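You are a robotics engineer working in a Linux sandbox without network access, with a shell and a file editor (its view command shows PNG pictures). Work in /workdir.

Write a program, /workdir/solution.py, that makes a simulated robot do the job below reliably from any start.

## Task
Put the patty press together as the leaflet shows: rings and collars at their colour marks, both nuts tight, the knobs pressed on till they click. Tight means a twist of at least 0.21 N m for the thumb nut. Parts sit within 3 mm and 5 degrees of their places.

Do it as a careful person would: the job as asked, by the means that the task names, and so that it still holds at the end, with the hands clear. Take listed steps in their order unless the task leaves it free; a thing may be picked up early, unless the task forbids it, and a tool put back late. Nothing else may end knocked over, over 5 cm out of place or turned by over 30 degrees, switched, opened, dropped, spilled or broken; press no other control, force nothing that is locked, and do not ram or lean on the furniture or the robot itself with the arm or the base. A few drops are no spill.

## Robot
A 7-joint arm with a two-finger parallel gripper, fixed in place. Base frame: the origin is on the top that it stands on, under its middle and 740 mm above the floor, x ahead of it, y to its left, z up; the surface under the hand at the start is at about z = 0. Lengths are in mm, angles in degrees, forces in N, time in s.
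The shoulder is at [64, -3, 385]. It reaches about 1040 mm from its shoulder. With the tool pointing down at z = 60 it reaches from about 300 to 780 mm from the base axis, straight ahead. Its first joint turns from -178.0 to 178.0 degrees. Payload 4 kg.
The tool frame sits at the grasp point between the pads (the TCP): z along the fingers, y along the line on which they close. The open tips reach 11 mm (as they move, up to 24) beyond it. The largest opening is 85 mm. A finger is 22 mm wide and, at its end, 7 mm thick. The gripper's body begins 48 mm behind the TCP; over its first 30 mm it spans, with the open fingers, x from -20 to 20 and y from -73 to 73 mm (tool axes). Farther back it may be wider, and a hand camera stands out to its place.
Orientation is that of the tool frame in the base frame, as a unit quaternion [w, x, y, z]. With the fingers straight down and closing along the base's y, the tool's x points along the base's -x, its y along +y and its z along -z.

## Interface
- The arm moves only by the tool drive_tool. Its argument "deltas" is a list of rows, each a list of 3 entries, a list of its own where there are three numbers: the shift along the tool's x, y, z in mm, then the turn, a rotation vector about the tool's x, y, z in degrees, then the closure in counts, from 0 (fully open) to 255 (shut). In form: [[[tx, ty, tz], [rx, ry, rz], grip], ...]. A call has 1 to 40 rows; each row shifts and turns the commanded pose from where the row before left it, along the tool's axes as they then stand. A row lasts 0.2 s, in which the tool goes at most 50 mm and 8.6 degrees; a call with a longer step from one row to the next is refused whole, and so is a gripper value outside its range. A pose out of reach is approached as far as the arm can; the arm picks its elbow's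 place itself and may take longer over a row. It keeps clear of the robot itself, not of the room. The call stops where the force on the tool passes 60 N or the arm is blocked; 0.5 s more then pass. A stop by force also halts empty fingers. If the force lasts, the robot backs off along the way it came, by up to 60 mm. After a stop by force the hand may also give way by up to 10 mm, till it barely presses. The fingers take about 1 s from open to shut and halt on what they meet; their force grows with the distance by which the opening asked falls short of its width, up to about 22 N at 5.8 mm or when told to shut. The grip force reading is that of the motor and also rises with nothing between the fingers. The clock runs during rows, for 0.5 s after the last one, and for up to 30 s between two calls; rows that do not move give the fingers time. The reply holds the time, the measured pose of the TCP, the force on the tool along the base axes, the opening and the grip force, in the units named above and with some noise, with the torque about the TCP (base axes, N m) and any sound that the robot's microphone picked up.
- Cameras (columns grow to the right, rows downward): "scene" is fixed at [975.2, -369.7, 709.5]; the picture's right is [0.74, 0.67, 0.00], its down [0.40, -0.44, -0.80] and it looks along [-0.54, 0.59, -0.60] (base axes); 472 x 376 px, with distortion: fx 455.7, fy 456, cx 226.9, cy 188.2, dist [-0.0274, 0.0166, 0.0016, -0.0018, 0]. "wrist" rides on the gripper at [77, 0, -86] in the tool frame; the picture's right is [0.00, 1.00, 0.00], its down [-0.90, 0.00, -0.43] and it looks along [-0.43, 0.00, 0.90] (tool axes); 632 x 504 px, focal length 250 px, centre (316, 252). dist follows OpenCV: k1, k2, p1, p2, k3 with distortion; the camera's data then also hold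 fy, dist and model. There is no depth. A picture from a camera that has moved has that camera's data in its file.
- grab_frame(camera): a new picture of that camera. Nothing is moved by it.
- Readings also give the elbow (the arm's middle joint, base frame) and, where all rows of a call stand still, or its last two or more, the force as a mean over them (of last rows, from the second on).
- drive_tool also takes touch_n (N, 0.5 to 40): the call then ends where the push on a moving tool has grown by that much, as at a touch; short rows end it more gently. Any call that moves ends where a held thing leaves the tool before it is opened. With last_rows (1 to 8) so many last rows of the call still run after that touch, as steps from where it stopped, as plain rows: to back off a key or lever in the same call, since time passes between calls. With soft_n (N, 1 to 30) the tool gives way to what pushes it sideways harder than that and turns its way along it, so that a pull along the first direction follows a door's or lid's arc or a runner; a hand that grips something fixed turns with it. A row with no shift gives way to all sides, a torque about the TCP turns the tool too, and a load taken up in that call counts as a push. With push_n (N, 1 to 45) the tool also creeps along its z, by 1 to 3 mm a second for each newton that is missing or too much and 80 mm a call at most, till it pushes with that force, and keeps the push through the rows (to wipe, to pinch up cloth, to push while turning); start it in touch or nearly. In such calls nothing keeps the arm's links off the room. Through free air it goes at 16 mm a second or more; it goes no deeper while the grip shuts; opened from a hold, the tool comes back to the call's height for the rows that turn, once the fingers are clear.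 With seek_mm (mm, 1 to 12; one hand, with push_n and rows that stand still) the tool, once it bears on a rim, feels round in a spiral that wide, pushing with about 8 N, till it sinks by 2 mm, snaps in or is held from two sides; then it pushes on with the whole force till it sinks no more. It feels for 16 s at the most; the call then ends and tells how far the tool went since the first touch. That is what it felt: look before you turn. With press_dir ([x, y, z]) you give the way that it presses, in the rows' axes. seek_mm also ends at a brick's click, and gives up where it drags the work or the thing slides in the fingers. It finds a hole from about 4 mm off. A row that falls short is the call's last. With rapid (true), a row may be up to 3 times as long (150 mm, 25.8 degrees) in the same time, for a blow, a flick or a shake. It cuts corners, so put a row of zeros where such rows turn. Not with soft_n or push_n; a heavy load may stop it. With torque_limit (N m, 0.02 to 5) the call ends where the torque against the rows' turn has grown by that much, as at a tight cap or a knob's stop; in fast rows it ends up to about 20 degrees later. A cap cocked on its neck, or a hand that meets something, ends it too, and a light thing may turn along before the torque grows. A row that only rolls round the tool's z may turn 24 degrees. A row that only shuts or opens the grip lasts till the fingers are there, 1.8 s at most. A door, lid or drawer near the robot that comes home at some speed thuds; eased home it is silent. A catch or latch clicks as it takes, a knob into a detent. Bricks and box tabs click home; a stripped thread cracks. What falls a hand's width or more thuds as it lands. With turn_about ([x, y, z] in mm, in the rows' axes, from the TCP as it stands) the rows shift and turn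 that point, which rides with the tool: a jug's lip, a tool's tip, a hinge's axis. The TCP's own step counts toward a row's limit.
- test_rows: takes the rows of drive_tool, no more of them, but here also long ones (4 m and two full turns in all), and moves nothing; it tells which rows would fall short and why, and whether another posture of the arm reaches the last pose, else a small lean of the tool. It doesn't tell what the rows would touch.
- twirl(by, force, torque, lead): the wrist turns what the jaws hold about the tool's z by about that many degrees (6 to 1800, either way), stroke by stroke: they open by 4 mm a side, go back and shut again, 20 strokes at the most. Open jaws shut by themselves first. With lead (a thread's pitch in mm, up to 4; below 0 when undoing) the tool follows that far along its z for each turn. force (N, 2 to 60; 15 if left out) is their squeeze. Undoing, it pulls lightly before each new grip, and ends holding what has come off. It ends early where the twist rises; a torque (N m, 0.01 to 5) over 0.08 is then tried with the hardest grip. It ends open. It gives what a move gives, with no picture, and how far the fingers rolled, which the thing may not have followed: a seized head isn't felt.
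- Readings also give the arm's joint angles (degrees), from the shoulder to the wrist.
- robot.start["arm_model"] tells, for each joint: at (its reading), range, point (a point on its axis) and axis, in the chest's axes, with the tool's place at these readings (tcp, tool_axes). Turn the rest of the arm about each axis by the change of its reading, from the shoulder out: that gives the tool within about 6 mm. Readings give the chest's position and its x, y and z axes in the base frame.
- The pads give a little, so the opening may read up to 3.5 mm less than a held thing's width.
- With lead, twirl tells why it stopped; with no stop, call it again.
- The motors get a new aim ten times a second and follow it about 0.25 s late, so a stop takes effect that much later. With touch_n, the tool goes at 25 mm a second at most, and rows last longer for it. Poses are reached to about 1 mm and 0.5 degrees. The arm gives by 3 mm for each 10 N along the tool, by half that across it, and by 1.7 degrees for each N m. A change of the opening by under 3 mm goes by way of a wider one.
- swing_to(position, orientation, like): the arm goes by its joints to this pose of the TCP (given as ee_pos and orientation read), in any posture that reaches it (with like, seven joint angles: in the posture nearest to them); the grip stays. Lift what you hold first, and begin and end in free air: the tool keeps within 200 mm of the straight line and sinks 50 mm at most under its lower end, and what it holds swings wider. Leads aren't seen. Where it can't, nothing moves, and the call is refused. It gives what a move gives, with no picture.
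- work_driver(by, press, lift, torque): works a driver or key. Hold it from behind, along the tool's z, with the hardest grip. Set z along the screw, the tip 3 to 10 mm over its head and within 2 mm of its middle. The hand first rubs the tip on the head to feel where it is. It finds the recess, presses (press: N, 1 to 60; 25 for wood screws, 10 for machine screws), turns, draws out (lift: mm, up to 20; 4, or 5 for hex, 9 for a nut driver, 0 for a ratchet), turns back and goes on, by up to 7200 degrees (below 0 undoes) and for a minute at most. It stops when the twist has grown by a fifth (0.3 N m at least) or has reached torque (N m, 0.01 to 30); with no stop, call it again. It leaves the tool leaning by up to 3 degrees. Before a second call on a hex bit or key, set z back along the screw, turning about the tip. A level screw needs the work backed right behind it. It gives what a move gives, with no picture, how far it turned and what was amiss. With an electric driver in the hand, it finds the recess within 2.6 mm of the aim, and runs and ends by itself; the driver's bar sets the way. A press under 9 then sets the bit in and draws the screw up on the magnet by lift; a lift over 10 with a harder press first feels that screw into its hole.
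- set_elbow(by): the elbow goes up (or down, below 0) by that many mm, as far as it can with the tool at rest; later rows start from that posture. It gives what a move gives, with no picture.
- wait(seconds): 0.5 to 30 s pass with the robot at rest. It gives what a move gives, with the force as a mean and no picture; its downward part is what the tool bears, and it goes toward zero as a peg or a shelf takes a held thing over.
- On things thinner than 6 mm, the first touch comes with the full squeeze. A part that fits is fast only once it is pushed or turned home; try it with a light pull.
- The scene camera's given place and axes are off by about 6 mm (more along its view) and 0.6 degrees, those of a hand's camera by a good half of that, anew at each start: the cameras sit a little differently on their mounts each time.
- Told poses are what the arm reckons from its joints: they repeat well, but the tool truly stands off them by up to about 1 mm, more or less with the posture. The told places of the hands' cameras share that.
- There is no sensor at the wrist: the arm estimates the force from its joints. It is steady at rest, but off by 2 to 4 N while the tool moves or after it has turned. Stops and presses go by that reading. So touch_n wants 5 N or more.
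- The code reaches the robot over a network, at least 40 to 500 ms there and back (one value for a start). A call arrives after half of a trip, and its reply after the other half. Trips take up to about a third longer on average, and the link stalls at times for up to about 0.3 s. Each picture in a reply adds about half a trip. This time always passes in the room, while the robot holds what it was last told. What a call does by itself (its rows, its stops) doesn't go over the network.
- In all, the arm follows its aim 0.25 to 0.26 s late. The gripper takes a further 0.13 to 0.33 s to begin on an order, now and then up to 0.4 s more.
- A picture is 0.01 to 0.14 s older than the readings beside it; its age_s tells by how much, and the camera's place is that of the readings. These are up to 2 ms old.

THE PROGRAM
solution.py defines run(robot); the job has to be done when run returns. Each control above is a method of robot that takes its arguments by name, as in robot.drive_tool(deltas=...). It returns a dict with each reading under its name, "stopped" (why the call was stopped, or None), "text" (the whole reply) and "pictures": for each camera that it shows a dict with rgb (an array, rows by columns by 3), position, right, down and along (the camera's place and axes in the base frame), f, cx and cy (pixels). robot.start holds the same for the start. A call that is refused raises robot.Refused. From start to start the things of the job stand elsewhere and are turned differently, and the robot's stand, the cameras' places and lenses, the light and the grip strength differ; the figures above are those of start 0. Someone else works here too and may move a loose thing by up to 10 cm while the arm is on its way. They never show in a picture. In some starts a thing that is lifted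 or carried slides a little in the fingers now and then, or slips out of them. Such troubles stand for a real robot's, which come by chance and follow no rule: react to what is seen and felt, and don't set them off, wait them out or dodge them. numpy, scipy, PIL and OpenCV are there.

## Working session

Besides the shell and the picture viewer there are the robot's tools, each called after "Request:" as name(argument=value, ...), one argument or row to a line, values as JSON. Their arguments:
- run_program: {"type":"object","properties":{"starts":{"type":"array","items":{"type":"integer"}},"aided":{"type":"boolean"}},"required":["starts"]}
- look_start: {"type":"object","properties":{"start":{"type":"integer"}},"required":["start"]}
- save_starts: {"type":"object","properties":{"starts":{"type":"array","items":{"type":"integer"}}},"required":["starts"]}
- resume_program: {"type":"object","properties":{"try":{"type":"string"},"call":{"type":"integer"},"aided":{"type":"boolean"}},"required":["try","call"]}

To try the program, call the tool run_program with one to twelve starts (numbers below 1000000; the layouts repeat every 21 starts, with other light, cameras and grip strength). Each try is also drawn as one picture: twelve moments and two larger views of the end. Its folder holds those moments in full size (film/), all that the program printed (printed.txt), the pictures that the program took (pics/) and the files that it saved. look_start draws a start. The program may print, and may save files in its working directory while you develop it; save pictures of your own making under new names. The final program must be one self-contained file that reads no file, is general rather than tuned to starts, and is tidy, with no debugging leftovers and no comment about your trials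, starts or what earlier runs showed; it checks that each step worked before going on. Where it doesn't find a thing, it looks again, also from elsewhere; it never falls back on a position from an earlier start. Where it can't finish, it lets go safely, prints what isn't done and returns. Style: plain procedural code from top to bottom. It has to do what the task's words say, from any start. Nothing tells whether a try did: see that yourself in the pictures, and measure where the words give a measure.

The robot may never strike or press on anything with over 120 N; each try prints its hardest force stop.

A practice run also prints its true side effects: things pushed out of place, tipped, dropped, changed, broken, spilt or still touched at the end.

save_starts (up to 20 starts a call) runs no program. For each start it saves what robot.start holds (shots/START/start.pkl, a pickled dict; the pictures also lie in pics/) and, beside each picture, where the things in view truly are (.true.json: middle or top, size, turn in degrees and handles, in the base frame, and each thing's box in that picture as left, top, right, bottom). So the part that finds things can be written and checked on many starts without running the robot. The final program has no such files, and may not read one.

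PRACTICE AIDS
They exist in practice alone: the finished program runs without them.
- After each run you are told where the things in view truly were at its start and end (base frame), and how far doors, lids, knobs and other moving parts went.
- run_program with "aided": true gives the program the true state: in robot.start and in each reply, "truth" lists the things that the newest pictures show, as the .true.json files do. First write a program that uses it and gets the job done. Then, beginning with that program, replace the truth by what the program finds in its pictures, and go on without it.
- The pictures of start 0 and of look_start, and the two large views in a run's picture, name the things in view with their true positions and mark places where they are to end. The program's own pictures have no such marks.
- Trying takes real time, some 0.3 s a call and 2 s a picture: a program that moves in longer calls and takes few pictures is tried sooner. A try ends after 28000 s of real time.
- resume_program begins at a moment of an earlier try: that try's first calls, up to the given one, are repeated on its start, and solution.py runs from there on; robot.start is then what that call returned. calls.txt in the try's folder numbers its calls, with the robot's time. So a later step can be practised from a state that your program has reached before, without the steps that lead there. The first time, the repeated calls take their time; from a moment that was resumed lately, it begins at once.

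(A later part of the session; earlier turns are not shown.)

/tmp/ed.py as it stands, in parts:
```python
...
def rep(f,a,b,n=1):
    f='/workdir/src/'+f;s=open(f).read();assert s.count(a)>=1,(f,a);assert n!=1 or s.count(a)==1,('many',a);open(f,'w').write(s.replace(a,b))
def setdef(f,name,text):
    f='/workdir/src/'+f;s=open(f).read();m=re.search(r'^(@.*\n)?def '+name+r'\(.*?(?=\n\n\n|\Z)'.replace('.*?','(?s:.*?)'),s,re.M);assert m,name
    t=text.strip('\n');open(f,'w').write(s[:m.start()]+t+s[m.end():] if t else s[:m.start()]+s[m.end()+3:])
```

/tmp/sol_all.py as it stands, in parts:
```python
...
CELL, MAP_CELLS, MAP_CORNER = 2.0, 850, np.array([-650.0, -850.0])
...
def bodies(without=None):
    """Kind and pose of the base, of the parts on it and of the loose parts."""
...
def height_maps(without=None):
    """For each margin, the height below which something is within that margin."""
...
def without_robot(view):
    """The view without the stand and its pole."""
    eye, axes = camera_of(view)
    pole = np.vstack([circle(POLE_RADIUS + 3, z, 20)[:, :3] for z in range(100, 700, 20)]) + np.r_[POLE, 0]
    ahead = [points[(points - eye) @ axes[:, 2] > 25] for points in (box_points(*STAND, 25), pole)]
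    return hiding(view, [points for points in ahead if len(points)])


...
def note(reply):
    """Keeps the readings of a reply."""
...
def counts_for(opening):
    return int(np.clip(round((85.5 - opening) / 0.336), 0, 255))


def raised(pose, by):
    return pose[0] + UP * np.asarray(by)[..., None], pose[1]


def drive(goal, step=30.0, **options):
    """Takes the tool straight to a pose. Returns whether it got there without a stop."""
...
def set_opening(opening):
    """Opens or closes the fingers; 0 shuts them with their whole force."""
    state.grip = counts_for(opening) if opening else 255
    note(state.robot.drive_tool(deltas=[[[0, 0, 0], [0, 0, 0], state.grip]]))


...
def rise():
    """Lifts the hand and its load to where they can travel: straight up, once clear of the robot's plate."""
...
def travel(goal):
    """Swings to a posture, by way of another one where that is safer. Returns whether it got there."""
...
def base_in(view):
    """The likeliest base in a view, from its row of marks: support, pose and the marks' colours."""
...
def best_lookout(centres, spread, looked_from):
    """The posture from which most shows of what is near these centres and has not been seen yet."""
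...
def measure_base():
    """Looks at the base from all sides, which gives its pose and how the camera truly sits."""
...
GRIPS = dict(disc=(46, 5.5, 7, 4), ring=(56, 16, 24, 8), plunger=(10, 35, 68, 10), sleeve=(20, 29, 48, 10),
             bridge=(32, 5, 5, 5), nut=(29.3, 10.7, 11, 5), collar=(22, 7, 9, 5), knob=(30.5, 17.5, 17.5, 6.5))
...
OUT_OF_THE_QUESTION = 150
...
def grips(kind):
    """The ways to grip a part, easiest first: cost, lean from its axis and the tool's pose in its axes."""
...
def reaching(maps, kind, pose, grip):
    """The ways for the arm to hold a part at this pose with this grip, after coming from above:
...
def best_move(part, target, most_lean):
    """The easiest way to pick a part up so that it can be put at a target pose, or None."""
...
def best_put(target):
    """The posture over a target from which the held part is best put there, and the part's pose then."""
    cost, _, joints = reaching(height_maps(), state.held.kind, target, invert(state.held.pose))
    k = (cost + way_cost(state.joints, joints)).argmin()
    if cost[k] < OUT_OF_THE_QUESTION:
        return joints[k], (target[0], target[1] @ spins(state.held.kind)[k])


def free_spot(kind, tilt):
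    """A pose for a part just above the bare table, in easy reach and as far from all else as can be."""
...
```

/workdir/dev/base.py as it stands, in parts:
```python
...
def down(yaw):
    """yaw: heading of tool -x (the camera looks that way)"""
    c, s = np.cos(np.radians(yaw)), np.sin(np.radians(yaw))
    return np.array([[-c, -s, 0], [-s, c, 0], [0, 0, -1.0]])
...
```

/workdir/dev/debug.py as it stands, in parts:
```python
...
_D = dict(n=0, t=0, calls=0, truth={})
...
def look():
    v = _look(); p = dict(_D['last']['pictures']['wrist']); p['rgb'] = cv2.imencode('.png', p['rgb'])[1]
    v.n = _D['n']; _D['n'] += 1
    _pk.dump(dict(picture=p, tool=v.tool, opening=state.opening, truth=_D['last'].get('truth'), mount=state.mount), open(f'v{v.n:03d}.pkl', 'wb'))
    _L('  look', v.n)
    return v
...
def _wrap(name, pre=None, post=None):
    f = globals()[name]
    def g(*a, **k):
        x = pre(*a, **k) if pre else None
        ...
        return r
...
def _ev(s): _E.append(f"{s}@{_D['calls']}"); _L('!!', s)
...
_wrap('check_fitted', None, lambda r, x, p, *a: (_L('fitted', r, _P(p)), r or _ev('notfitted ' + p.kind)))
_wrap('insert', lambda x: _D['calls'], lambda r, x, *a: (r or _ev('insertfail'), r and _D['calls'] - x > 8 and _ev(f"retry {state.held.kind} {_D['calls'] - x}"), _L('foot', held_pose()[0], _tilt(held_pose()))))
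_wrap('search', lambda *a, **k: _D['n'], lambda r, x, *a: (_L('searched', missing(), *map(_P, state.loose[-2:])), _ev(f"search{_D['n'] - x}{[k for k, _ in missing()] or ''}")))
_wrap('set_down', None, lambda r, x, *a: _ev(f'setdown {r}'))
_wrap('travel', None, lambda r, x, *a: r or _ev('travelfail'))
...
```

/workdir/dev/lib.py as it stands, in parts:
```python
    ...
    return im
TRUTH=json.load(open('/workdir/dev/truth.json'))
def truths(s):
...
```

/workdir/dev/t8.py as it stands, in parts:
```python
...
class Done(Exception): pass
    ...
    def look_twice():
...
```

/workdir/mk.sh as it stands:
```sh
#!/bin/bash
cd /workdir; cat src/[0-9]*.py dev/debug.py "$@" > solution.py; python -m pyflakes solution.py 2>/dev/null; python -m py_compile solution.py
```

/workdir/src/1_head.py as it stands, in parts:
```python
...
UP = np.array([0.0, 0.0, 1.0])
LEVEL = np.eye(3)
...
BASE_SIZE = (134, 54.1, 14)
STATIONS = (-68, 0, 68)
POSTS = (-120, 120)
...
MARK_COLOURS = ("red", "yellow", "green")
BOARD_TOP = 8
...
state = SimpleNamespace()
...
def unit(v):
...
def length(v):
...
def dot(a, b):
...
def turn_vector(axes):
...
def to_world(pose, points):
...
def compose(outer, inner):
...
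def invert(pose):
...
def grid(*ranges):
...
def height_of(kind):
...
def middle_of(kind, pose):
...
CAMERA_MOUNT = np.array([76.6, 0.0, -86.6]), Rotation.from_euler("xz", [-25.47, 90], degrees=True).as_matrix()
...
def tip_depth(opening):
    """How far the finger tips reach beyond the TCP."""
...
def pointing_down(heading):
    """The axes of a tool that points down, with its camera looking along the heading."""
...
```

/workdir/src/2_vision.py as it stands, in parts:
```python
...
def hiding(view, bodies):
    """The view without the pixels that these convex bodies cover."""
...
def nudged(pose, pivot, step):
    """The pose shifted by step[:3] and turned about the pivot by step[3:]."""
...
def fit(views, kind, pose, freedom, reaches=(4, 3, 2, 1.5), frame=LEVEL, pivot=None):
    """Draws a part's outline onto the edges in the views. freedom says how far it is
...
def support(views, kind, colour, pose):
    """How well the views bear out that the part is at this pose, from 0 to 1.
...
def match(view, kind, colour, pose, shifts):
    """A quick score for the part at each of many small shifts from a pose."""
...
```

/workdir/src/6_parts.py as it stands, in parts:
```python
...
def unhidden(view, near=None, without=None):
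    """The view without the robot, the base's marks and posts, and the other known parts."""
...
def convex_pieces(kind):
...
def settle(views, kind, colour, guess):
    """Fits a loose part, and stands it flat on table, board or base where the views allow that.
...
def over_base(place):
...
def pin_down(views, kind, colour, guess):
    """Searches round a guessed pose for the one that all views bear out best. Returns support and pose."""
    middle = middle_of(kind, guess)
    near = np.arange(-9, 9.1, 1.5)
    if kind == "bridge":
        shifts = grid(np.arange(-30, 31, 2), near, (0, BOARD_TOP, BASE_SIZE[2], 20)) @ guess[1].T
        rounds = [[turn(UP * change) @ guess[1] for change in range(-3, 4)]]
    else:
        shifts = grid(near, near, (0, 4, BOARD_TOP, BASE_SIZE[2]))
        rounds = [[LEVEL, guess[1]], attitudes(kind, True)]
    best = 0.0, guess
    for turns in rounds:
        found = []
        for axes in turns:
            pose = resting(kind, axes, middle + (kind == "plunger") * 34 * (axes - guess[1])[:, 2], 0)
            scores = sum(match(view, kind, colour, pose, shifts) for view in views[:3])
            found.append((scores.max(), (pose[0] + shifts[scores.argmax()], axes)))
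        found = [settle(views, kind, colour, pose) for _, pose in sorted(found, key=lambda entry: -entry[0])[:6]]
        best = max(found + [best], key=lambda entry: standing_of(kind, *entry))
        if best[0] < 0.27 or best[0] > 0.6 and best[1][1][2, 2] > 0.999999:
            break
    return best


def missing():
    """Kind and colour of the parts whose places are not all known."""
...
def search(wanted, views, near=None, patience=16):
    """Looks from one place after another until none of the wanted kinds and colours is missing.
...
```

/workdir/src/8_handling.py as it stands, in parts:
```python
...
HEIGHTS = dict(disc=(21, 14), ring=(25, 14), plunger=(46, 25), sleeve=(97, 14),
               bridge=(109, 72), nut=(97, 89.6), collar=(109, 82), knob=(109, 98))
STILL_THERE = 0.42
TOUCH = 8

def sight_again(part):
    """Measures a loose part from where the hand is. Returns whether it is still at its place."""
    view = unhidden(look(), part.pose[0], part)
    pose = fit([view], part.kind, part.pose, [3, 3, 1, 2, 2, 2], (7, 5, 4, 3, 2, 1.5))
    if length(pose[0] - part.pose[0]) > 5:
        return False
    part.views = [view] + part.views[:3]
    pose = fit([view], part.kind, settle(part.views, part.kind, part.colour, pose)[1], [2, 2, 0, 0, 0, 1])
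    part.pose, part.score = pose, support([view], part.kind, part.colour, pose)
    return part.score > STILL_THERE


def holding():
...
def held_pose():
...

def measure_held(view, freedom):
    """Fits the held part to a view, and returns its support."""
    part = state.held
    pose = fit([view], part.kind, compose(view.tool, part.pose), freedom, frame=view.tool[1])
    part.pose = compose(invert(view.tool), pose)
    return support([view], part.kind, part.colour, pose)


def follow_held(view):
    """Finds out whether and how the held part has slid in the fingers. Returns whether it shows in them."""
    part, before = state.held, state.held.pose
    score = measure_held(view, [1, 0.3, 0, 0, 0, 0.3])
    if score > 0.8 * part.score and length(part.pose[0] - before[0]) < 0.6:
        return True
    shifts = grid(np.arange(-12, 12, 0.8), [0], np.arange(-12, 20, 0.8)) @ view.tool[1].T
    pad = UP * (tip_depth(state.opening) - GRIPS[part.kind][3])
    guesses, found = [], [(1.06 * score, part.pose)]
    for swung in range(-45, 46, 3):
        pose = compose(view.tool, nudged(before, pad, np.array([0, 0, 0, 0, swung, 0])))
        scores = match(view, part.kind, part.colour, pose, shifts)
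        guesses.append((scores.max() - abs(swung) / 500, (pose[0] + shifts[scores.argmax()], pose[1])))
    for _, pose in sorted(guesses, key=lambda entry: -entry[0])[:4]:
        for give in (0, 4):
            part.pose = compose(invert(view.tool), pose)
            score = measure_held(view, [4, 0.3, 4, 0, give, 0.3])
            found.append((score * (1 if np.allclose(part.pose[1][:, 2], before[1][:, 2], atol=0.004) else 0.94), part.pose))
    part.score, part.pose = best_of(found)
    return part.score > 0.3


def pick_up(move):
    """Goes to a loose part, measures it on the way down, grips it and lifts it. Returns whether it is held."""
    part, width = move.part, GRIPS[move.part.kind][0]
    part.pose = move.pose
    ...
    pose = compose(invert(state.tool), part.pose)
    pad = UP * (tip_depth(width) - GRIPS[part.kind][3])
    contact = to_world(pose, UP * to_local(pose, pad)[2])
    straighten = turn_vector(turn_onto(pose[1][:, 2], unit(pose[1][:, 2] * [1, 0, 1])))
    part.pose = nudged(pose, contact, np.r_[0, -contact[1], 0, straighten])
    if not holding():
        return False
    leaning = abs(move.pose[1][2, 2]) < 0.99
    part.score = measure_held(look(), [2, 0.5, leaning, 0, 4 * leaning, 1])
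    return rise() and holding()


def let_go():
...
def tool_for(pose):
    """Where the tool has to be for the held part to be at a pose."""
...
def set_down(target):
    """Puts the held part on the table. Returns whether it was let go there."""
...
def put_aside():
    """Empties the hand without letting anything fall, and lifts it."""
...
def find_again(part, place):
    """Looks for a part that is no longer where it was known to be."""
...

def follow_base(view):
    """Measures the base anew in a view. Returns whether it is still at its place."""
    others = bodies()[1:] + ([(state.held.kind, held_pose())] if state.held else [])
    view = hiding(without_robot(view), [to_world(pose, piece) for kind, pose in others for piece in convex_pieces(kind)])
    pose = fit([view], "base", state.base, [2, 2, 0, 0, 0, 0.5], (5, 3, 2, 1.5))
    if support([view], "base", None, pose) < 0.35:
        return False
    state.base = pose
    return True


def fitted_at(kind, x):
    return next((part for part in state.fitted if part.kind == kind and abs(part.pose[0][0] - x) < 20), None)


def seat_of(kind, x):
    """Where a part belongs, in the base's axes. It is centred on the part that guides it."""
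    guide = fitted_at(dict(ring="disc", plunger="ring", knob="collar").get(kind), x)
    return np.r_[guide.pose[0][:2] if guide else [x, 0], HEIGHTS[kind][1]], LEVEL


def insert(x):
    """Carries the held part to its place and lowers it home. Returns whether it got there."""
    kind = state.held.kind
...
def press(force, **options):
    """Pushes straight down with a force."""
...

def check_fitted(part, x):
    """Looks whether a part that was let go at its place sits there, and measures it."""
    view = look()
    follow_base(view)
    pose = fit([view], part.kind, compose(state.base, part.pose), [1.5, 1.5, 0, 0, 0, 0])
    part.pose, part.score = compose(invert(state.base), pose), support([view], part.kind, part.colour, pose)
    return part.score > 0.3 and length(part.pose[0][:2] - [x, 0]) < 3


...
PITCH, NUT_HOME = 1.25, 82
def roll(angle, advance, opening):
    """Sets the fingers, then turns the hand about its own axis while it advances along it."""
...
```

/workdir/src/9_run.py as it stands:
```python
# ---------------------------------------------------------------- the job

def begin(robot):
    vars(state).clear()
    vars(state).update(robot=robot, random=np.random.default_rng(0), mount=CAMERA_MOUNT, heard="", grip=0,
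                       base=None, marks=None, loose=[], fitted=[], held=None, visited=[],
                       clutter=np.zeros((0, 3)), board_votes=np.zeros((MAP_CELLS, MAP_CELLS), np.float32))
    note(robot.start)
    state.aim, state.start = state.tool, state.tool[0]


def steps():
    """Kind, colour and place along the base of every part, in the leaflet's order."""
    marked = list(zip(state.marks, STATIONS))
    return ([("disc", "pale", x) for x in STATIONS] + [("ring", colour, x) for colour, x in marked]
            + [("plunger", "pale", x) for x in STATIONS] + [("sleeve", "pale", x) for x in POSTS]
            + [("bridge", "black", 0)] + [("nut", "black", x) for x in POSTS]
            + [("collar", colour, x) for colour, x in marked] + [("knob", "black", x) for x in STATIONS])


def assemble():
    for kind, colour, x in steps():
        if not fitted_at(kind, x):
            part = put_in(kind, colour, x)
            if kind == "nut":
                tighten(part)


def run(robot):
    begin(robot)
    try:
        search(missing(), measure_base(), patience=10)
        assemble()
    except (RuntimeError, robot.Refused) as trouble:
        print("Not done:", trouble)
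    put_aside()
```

```bash
cd /workdir && cat > /tmp/e.py <<'E'
import sys;sys.path.insert(0,'/workdir/dev')
from ed import *
rep('6_parts.py','shifts = grid(near, near, (0, 4, BOARD_TOP, BASE_SIZE[2]))','shifts = grid(near, near, [0, 4, BOARD_TOP] + [BASE_SIZE[2]] * int(over_base(middle)))')
F='8_handling.py'
rep(F,'STILL_THERE = 0.42','STILL_THERE = 0.36')
setdef(F,'sight_again','''
def showing(view, part, pose):
    """Support for a known part. From near, gloss and shade can hide that it is black or pale."""
    return support([view], part.kind, part.colour if part.colour in MARK_COLOURS else None, pose)


def sight_again(part):
    """Measures a loose part from where the hand is. Returns whether it is still at its place."""
    view = unhidden(look(), part.pose[0], part)
    pose = fit([view], part.kind, part.pose, [3, 3, 1, 2, 2, 2], (7, 5, 4, 3, 2, 1.5))
    if length(pose[0] - part.pose[0]) > 5:
        return False
    part.views = [view] + part.views[:3]
    pose = fit([view], part.kind, settle(part.views, part.kind, None, pose)[1], [2, 2, 0, 0, 0, 1])
    part.pose, part.score = pose, showing(view, part, pose)
    return part.score > STILL_THERE
''')
setdef(F,'measure_held','''
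def measure_held(view, guess, freedom):
    """Fits the held part to a view. Returns its support and its pose in the tool's axes."""
    pose = fit([view], state.held.kind, compose(view.tool, guess), freedom, frame=view.tool[1])
    return showing(view, state.held, pose), compose(invert(view.tool), pose)
''')
setdef(F,'follow_held','''
def follow_held(view):
    """Finds out whether and how the held part has slid in the fingers. Returns whether it shows in them.
    Its distance from the camera is uncertain by a few mm, so within that it is taken to have slid straight down."""
    part, before = state.held, state.held.pose
    score, pose = measure_held(view, before, [1, 0.3, 0, 0, 0, 0.3])
    if score < 0.72 * part.score or length(pose[0] - before[0]) > 0.7:
        shifts = grid(np.arange(-12, 12, 0.8), [0], np.arange(-12, 20, 0.8))
        pad = UP * (tip_depth(state.opening) - GRIPS[part.kind][3])
        guesses, found = [], [(score, pose)]
        for swung in range(-60, 61, 3):
            place, axes = nudged(before, pad, np.array([0, 0, 0, 0, swung, 0]))
            scores = match(view, part.kind, part.colour, compose(view.tool, (place, axes)), shifts @ view.tool[1].T)
            guesses.append((scores.max() - abs(swung) / 600 + (swung == 0), (place + shifts[scores.argmax()], axes)))
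        for (_, guess), give in product(sorted(guesses, key=lambda entry: -entry[0])[:4], (0, 4)):
            found.append(measure_held(view, guess, [4, 0.3, 4, 0, give, 0.3]))
        doubt = 0.92 if part.kind in ("bridge", "plunger", "sleeve") else 0.82
        score, pose = max(found, key=lambda entry: entry[0] * (doubt if dot(entry[1][1][:, 2], before[1][:, 2]) < 0.99999 else 1))
        ray, vertical = unit(middle_of(part.kind, pose) - state.mount[0]), view.tool[1][2]
        across = ray - vertical * dot(ray, vertical)
        pose = pose[0] + ray * np.clip(dot(before[0] - pose[0], across) / (dot(across, across) + 0.02), -4, 4), pose[1]
        part.score = score
    part.pose = pose
    return score > 0.3
''')
rep(F,'part.score = measure_held(look(), [2, 0.5, leaning, 0, 4 * leaning, 1])','part.score, part.pose = measure_held(look(), part.pose, [2, 0.5, leaning, 0, 4 * leaning, 1])')
setdef(F,'follow_base','''
def follow_base(view):
    """Measures the base anew in a view. Returns whether it shows there."""
    others = bodies()[1:] + ([(state.held.kind, held_pose())] if state.held else [])
    bare = hiding(without_robot(view), [to_world(pose, piece) for kind, pose in others for piece in convex_pieces(kind)])
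    pose = fit([bare], "base", state.base, [2, 2, 0, 0, 0, 0.5], (5, 3, 2, 1.5))
    if support([bare], "base", None, pose) < STILL_THERE:
        score, pose, marks = base_in(view)
        if score < 0.3 or marks != state.marks:
            return False
    state.base = pose
    return True


def find_base_again():
    looked_from = [state.tool]
    for _ in range(8):
        travel(best_lookout([state.base[0]], 60, looked_from))
        looked_from.append(state.tool)
        if follow_base(look()):
            return
    raise RuntimeError("the base is no longer to be seen")
''')
setdef(F,'insert','''
def carry_over(x):
    """Carries the held part to above its place. Returns its pose there in the base's axes, or None."""
    for attempt in range(4):
        way = best_put(compose(state.base, seat_of(state.held.kind, x)))
        if not (way and travel(way[0]) and holding()):
            return None
        seat, view = compose(invert(state.base), way[1]), look()
        if not follow_held(view):
            return None
        if not follow_base(view) and attempt < 2:
            find_base_again()
        place, axes = tool_for(compose(state.base, seat))
        if length((place - state.aim[0])[:2]) < 7 and length(turn_vector(axes @ state.aim[1].T)) < 5:
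            return seat
        rise()
    return None


def lower_until_touch(level):
    """Lowers the held part until it bears on something. Returns the height of its foot."""
    drive(raised(state.aim, level - held_pose()[0][2] - 10), 2.2, touch_n=TOUCH)
    return held_pose()[0][2]


def insert(x):
    """Carries the held part to its place and lowers it home. Returns whether it got there."""
    entry, home = HEIGHTS[state.held.kind]
    seat = carry_over(x)
    if not (seat and drive(tool_for(raised(compose(state.base, seat), entry + 9 - home)), 20)):
        return False
    for attempt in range(4):
        view = look()
        follow_base(view)
        if not (holding() and follow_held(view) and drive(tool_for(raised(compose(state.base, seat), entry + 5 - home)), 10)):
            return False
        state.heard = ""
        height = lower_until_touch(home)
        if attempt and height > home + 3.5 and holding():
            press(12, seek_mm=2 + attempt)
            drive(raised(state.aim, 3))
            height = lower_until_touch(home)
        if holding() and (home - 6 < height < home + 3.5 or "snap" in state.heard):
            return True
        drive(raised(state.aim, max(entry - height, 0) + 9), 6)
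    return False
''')
setdef(F,'check_fitted','''
def check_fitted(part, tolerance=3.0):
    """Looks whether a part sits at its place on the base, and measures it."""
    view, before = look(), part.pose
    follow_base(view)
    pose = fit([view], part.kind, compose(state.base, part.pose), [1.5, 1.5, 0, 0, 0, 0])
    part.pose, part.score = compose(invert(state.base), pose), showing(view, part, pose)
    return part.score > 0.3 and length(part.pose[0] - before[0]) < tolerance
''')
setdef(F,'put_in','''
def loose_parts(kind, colour):
    return [part for part in state.loose if (part.kind, part.colour) == (kind, colour)]


def easiest(moves):
    return min(filter(None, moves), key=lambda move: move.cost, default=None)


def next_move(parts, seat):
    """How to get one of these parts to its seat. One that cannot go there as it lies is first stood
    on the table; one that is upside down is first laid on its side."""
    kind = parts[0].kind
    move = easiest(best_move(part, seat, 35 if kind == "bridge" else 25) for part in parts)
    if not move or move.cost > 45:
        other = easiest(best_move(part, free_spot(kind, 0), 65) for part in parts)
        move = other if other and (not move or other.cost < move.cost - 20) else move
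    return move or easiest(best_move(part, free_spot(kind, 90), 180) for part in parts)


def make_room(part):
    """A move that takes a part's nearest neighbour away, or None."""
    near = [other for other in state.loose if other is not part and length(other.pose[0] - part.pose[0]) < 150]
    near.sort(key=lambda other: length(other.pose[0] - part.pose[0]))
    return next(filter(None, (best_move(other, free_spot(other.kind, 0), 65) for other in near)), None)


def put_in(kind, colour, x):
    """Fetches a part, puts it at its place and makes sure that it sits there."""
    out_of_reach = 0
    for _ in range(12):
        if not loose_parts(kind, colour):
            search([(kind, colour)], look_twice())
        parts = loose_parts(kind, colour)
        if not parts:
            raise RuntimeError(f"no {colour} {kind} was found")
        seat = compose(state.base, seat_of(kind, x))
        move = next_move(parts, seat) or out_of_reach and make_room(parts[0])
        if not move:
            out_of_reach += 1
            travel(best_lookout([parts[0].pose[0]], 25, [state.tool]))
            find_again(parts[0], parts[0].pose[0])
            continue
        part = move.part
        if pick_up(move) and (insert(x) if move.target is seat else set_down(move.target)) and state.held:
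            let_go()
            part.pose = seat_of(kind, x)
            state.fitted.append(part)
            rise()
            if check_fitted(part):
                return part
        put_aside()
        find_again(part, state.tool[0])
    raise RuntimeError(f"the {colour} {kind} could not be put at its place")
''')
setdef(F,'tighten','''
def come_over(part, grip, wrist_angle):
    """Takes the hand to above a fitted part and measures that. Returns the tool's pose for the grip, or None."""
    cost, local, joints = reaching(height_maps(part), part.kind, compose(state.base, part.pose), grip)
    k = (cost + np.abs(joints[:, 6] - wrist_angle) / 10).argmin()
    if cost[k] < OUT_OF_THE_QUESTION and travel(joints[k]) and check_fitted(part):
        return compose(compose(state.base, part.pose), (local[0][k], local[1][k]))
    return None


def tighten(nut):
    """Runs a nut down with a light grip in long strokes, then pulls it tight."""
    to_go = (nut.pose[0][2] - NUT_HOME) / PITCH * 360
    for _ in range(4):
        goal = come_over(nut, grips("nut")[0][2], -20)
        if not goal:
            continue
        state.grip = counts_for(39)
        drive(raised(goal, 16), 20)
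        drive(goal, 4, touch_n=TOUCH)
        while roll(-min(300, (150 - state.joints[6]) / 0.76), 0, 39) and to_go > 20:
            stroke = np.clip((88 - state.joints[0]) / 0.22, 60, min(to_go, 300))
            roll(stroke, stroke / 360 * PITCH, 26)
            to_go -= stroke
        for torque, most in ((0.3, 540), (0.26, 120), (0.235, 120)):
            stopped = note(state.robot.twirl(by=most, force=60, torque=torque, lead=PITCH))["stopped"]
            state.aim, state.grip = state.tool, counts_for(state.opening)
            tight = "rose to the torque" in (stopped or "")
            if tight:
                break
        rise()
        nut.pose = np.r_[nut.pose[0][:2], NUT_HOME + to_go / 360 * PITCH * (not tight)], LEVEL
        if check_fitted(nut, 2.0) and tight:
            return
    raise RuntimeError("a nut could not be tightened")


def press_home(knob):
    """Presses on a knob with the shut fingers until it has clicked."""
    for force in (25, 35, 45, None):
        if "snap" in state.heard:
            return
        goal = force and come_over(knob, (UP * (height_of("knob") + tip_depth(0)), pointing_down(0)), state.joints[6])
        if goal:
            set_opening(0)
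            drive(raised(goal, 12), 10)
            drive(raised(goal, -4), 2.2, touch_n=TOUCH)
            press(force)
            rise()
            set_opening(50)
    raise RuntimeError("a knob has not clicked")
''')
open('/workdir/src/9_run.py','w').write('''# ---------------------------------------------------------------- the job

def begin(robot):
    vars(state).clear()
    vars(state).update(robot=robot, random=np.random.default_rng(0), mount=CAMERA_MOUNT, heard="", grip=0,
                       base=None, marks=MARK_COLOURS, loose=[], fitted=[], held=None, visited=[],
                       clutter=np.zeros((0, 3)), board_votes=np.zeros((MAP_CELLS, MAP_CELLS), np.float32))
    note(robot.start)
    state.aim, state.start = state.tool, state.tool[0]


def steps_left():
    """Kind, colour and place along the base of the parts that are not fitted yet, in the leaflet's order."""
    marked = list(zip(state.marks, STATIONS))
    steps = ([("disc", "pale", x) for x in STATIONS] + [("ring", colour, x) for colour, x in marked]
             + [("plunger", "pale", x) for x in STATIONS] + [("sleeve", "pale", x) for x in POSTS]
             + [("bridge", "black", 0)] + [("nut", "black", x) for x in POSTS]
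             + [("collar", colour, x) for colour, x in marked] + [("knob", "black", x) for x in STATIONS])
    return [(kind, colour, x) for kind, colour, x in steps if not fitted_at(kind, x)]


def assemble():
    while steps_left():
        part = put_in(*steps_left()[0])
        if part.kind == "nut":
            tighten(part)
        if part.kind == "knob":
            press_home(part)


def run(robot):
    begin(robot)
    try:
        search(missing(), measure_base(), patience=10)
        assemble()
        print("The press is put together.")
    except (RuntimeError, robot.Refused) as trouble:
        print(f"Not done: {trouble}. Still to be fitted:", ", ".join(kind for kind, _, _ in steps_left()) or "nothing")
    put_aside()
    drive(raised(state.aim, 70))
''')
s=open('/workdir/dev/debug.py').read()
s=s.replace("r and _D['calls'] - x > 8","r and _D['calls'] - x > 8").replace("_wrap('set_down'","_wrap('press_home', lambda k: 'snap' in state.heard or _ev('nosnap'))\n_wrap('next_move', None, lambda r, x, *a: r or _ev('nomove'))\n_wrap('set_down'")
open('/workdir/dev/debug.py','w').write(s)
E
python /tmp/e.py; ./mk.sh; cat dev/t8.py dev/t13.py dev/par.sh | head -70; nproc
```

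```text
from lib import *
class Done(Exception): pass
for s in map(int,sys.argv[1:]):
    r=R(f'01[56]_start{s}');loadstate(r,views=False);state.loose=[];state.fitted=[];state.clutter=np.zeros((0,3));V=allviews(r,27);t=time.time()
    for k in range(0,len(V)):
        if 35<length(V[k].tool[0]-V[k+1].tool[0])<45: break
    V=V[k:];n=[0]
    def look_twice():
        if n[0]+2>len(V): raise Done
        n[0]+=2;note_room(*V[n[0]-2:n[0]]);return V[n[0]-2:n[0]]
    import lib;lib.travel=lib.best_lookout=lambda *a:None;lib.look_twice=look_twice
    try: search(missing(),sum([look_twice() for _ in range(4)],[]))
    except Done: print('ran out',end=' ')
    D=[desc(s,p) for p in state.loose]
    print(s,n,len(V),f'{time.time()-t:.0f}s',missing(),'min %.2f'%min(p.score for p in state.loose),' | '.join(d for d in D if ' t' in d or 'WR' in d or any(f' e{k}' in d for k in range(2,10))),flush=True)
    for p in state.loose: p.views=[v.n for v in p.views]
    d=pickle.load(open(r+'/end.st','rb'));d.update(loose=state.loose,mount=state.mount,base=state.base,clutter=state.clutter);pickle.dump(d,open(r+'/re.st','wb'))
from lib import *
for s in map(int,sys.argv[1:]):
    r=R(f'01[56]_start{s}');loadstate(r,'re',views=False);out=[];t=time.time()
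    for kind,colour,x in steps():
        parts=[p for p in state.loose if (p.kind,p.colour)==(kind,colour)]
        if not parts: out.append('NONE '+kind);continue
        seat=compose(state.base,seat_of(kind,x))
        moves=[best_move(p,seat,35 if kind=='bridge' else 25) for p in parts]
        m=min(filter(None,moves),key=lambda m:m.cost,default=None);txt=''
        lean=lambda m:round(angle_between(-m.grip[1][:,2],UP))
        part=m.part if m else parts[0]
        if not m or m.cost>45:
            o=best_move(part,free_spot(kind,0),65);txt=f'[{part.pose[0].round()} t{angle_between(part.pose[1][:,2],UP):.0f} via '+(f'{o.cost:.0f}L{lean(o)}]' if o else 'NO]')
        out.append(kind[:2]+(f'{m.cost:.0f}'+(f'L{lean(m)}' if lean(m) else '') if m else '--')+txt)
        if m: state.joints=m.joints
        state.visited.append(part.pose[0]);forget(part);part.pose=seat_of(kind,x);state.fitted.append(part)
    print(s,f'{time.time()-t:.0f}s',*out,flush=True)
#!/bin/bash
# usage: par.sh script args...  (splits args over two processes)
s=$1; shift; a=(); b=(); i=0
for x in "$@"; do if (( i < ($#+1)/2 )); then a+=($x); else b+=($x); fi; i=$((i+1)); done
export OMP_NUM_THREADS=1 OPENBLAS_NUM_THREADS=1
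python $s "${a[@]}" > /tmp/o1 2>&1 & python $s "${b[@]}" > /tmp/o2 2>&1; wait; cat /tmp/o1 /tmp/o2
2
```

```bash
cd /workdir/dev && sed -i 's/in steps():/in steps_left():/' t13.py && ./par.sh t8.py $(seq 0 20) | cut -c1-190 | sed -E 's/ +/ /g'; ./par.sh t13.py 4 6 8 10 12 14 | cut -c1-220
```

```text
0 [16] 16 43s [] min 0.58 
1 [14] 14 26s [] min 0.57 knob 0.77 e2.5 | knob 0.78 e2.5 | brid 0.75 e2.7 | nut 0.64 e2.6 | coll 0.72 t29 e2.8(t30) | coll 0.78 e2.3 | disc 0.73 e2.3 | plun 0.63 e2.7
2 [16] 26 32s [] min 0.53 plun 0.56 t20 e1.4(t21) | brid 0.60 e2.8
3 [20] 20 51s [] min 0.56 plun 0.59 e2.0 | coll 0.66 t29 e0.9(t31) | nut 0.59 t38 [576. 481. 12.]
4 [20] 26 56s [] min 0.55 coll 0.69 t30 e0.8(t30) | ring 0.74 t15 e0.3(t16)
5 [14] 14 31s [] min 0.58 nut 0.63 t39 [496. 423. 11.]
6 [16] 16 48s [] min 0.55 
7 [20] 20 71s [] min 0.60 ring 0.79 t9 e0.8(t10)
8 [26] 26 69s [] min 0.57 nut 0.66 t42 [503. 474. 11.]
9 [16] 16 48s [] min 0.53 brid 0.65 e2.1 | slee 0.67 t90 e2.1(t90)
10 [16] 16 28s [] min 0.58 
11 [18] 18 52s [] min 0.52 coll 0.54 t91 e1.6(t90) | plun 0.60 t16 e1.0(t17)
12 [16] 16 43s [] min 0.52 coll 0.68 t30 e0.4(t30) | coll 0.64 t30 e0.6(t30)
13 [16] 16 46s [] min 0.58 
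14 [16] 24 31s [] min 0.59 coll 0.68 t92 e0.6(t90)
15 [24] 26 68s [] min 0.56 
16 [16] 26 42s [] min 0.62 nut 0.73 t9 [447. 480. 9.] | plun 0.63 t19 e1.3(t20)
17 [16] 16 40s [] min 0.58 ring 0.76 t10 e1.1(t11) | plun 0.61 t12 e0.9(t13)
18 [16] 16 40s [] min 0.56 slee 0.69 t65 e0.7(t65) | knob 0.65 t67 e0.9(t67)
19 [18] 18 56s [] min 0.59 coll 0.61 t90 e0.7(t90) | coll 0.73 t32 e0.9(t33) | slee 0.59 t94 e2.4(t90)
20 [16] 16 40s [] min 0.54 slee 0.71 e2.1 | ring 0.65 e2.3
Still running in the background as job /tmp/bash_jobs.1000/49e1cfb6aafb (pid 4132).
```

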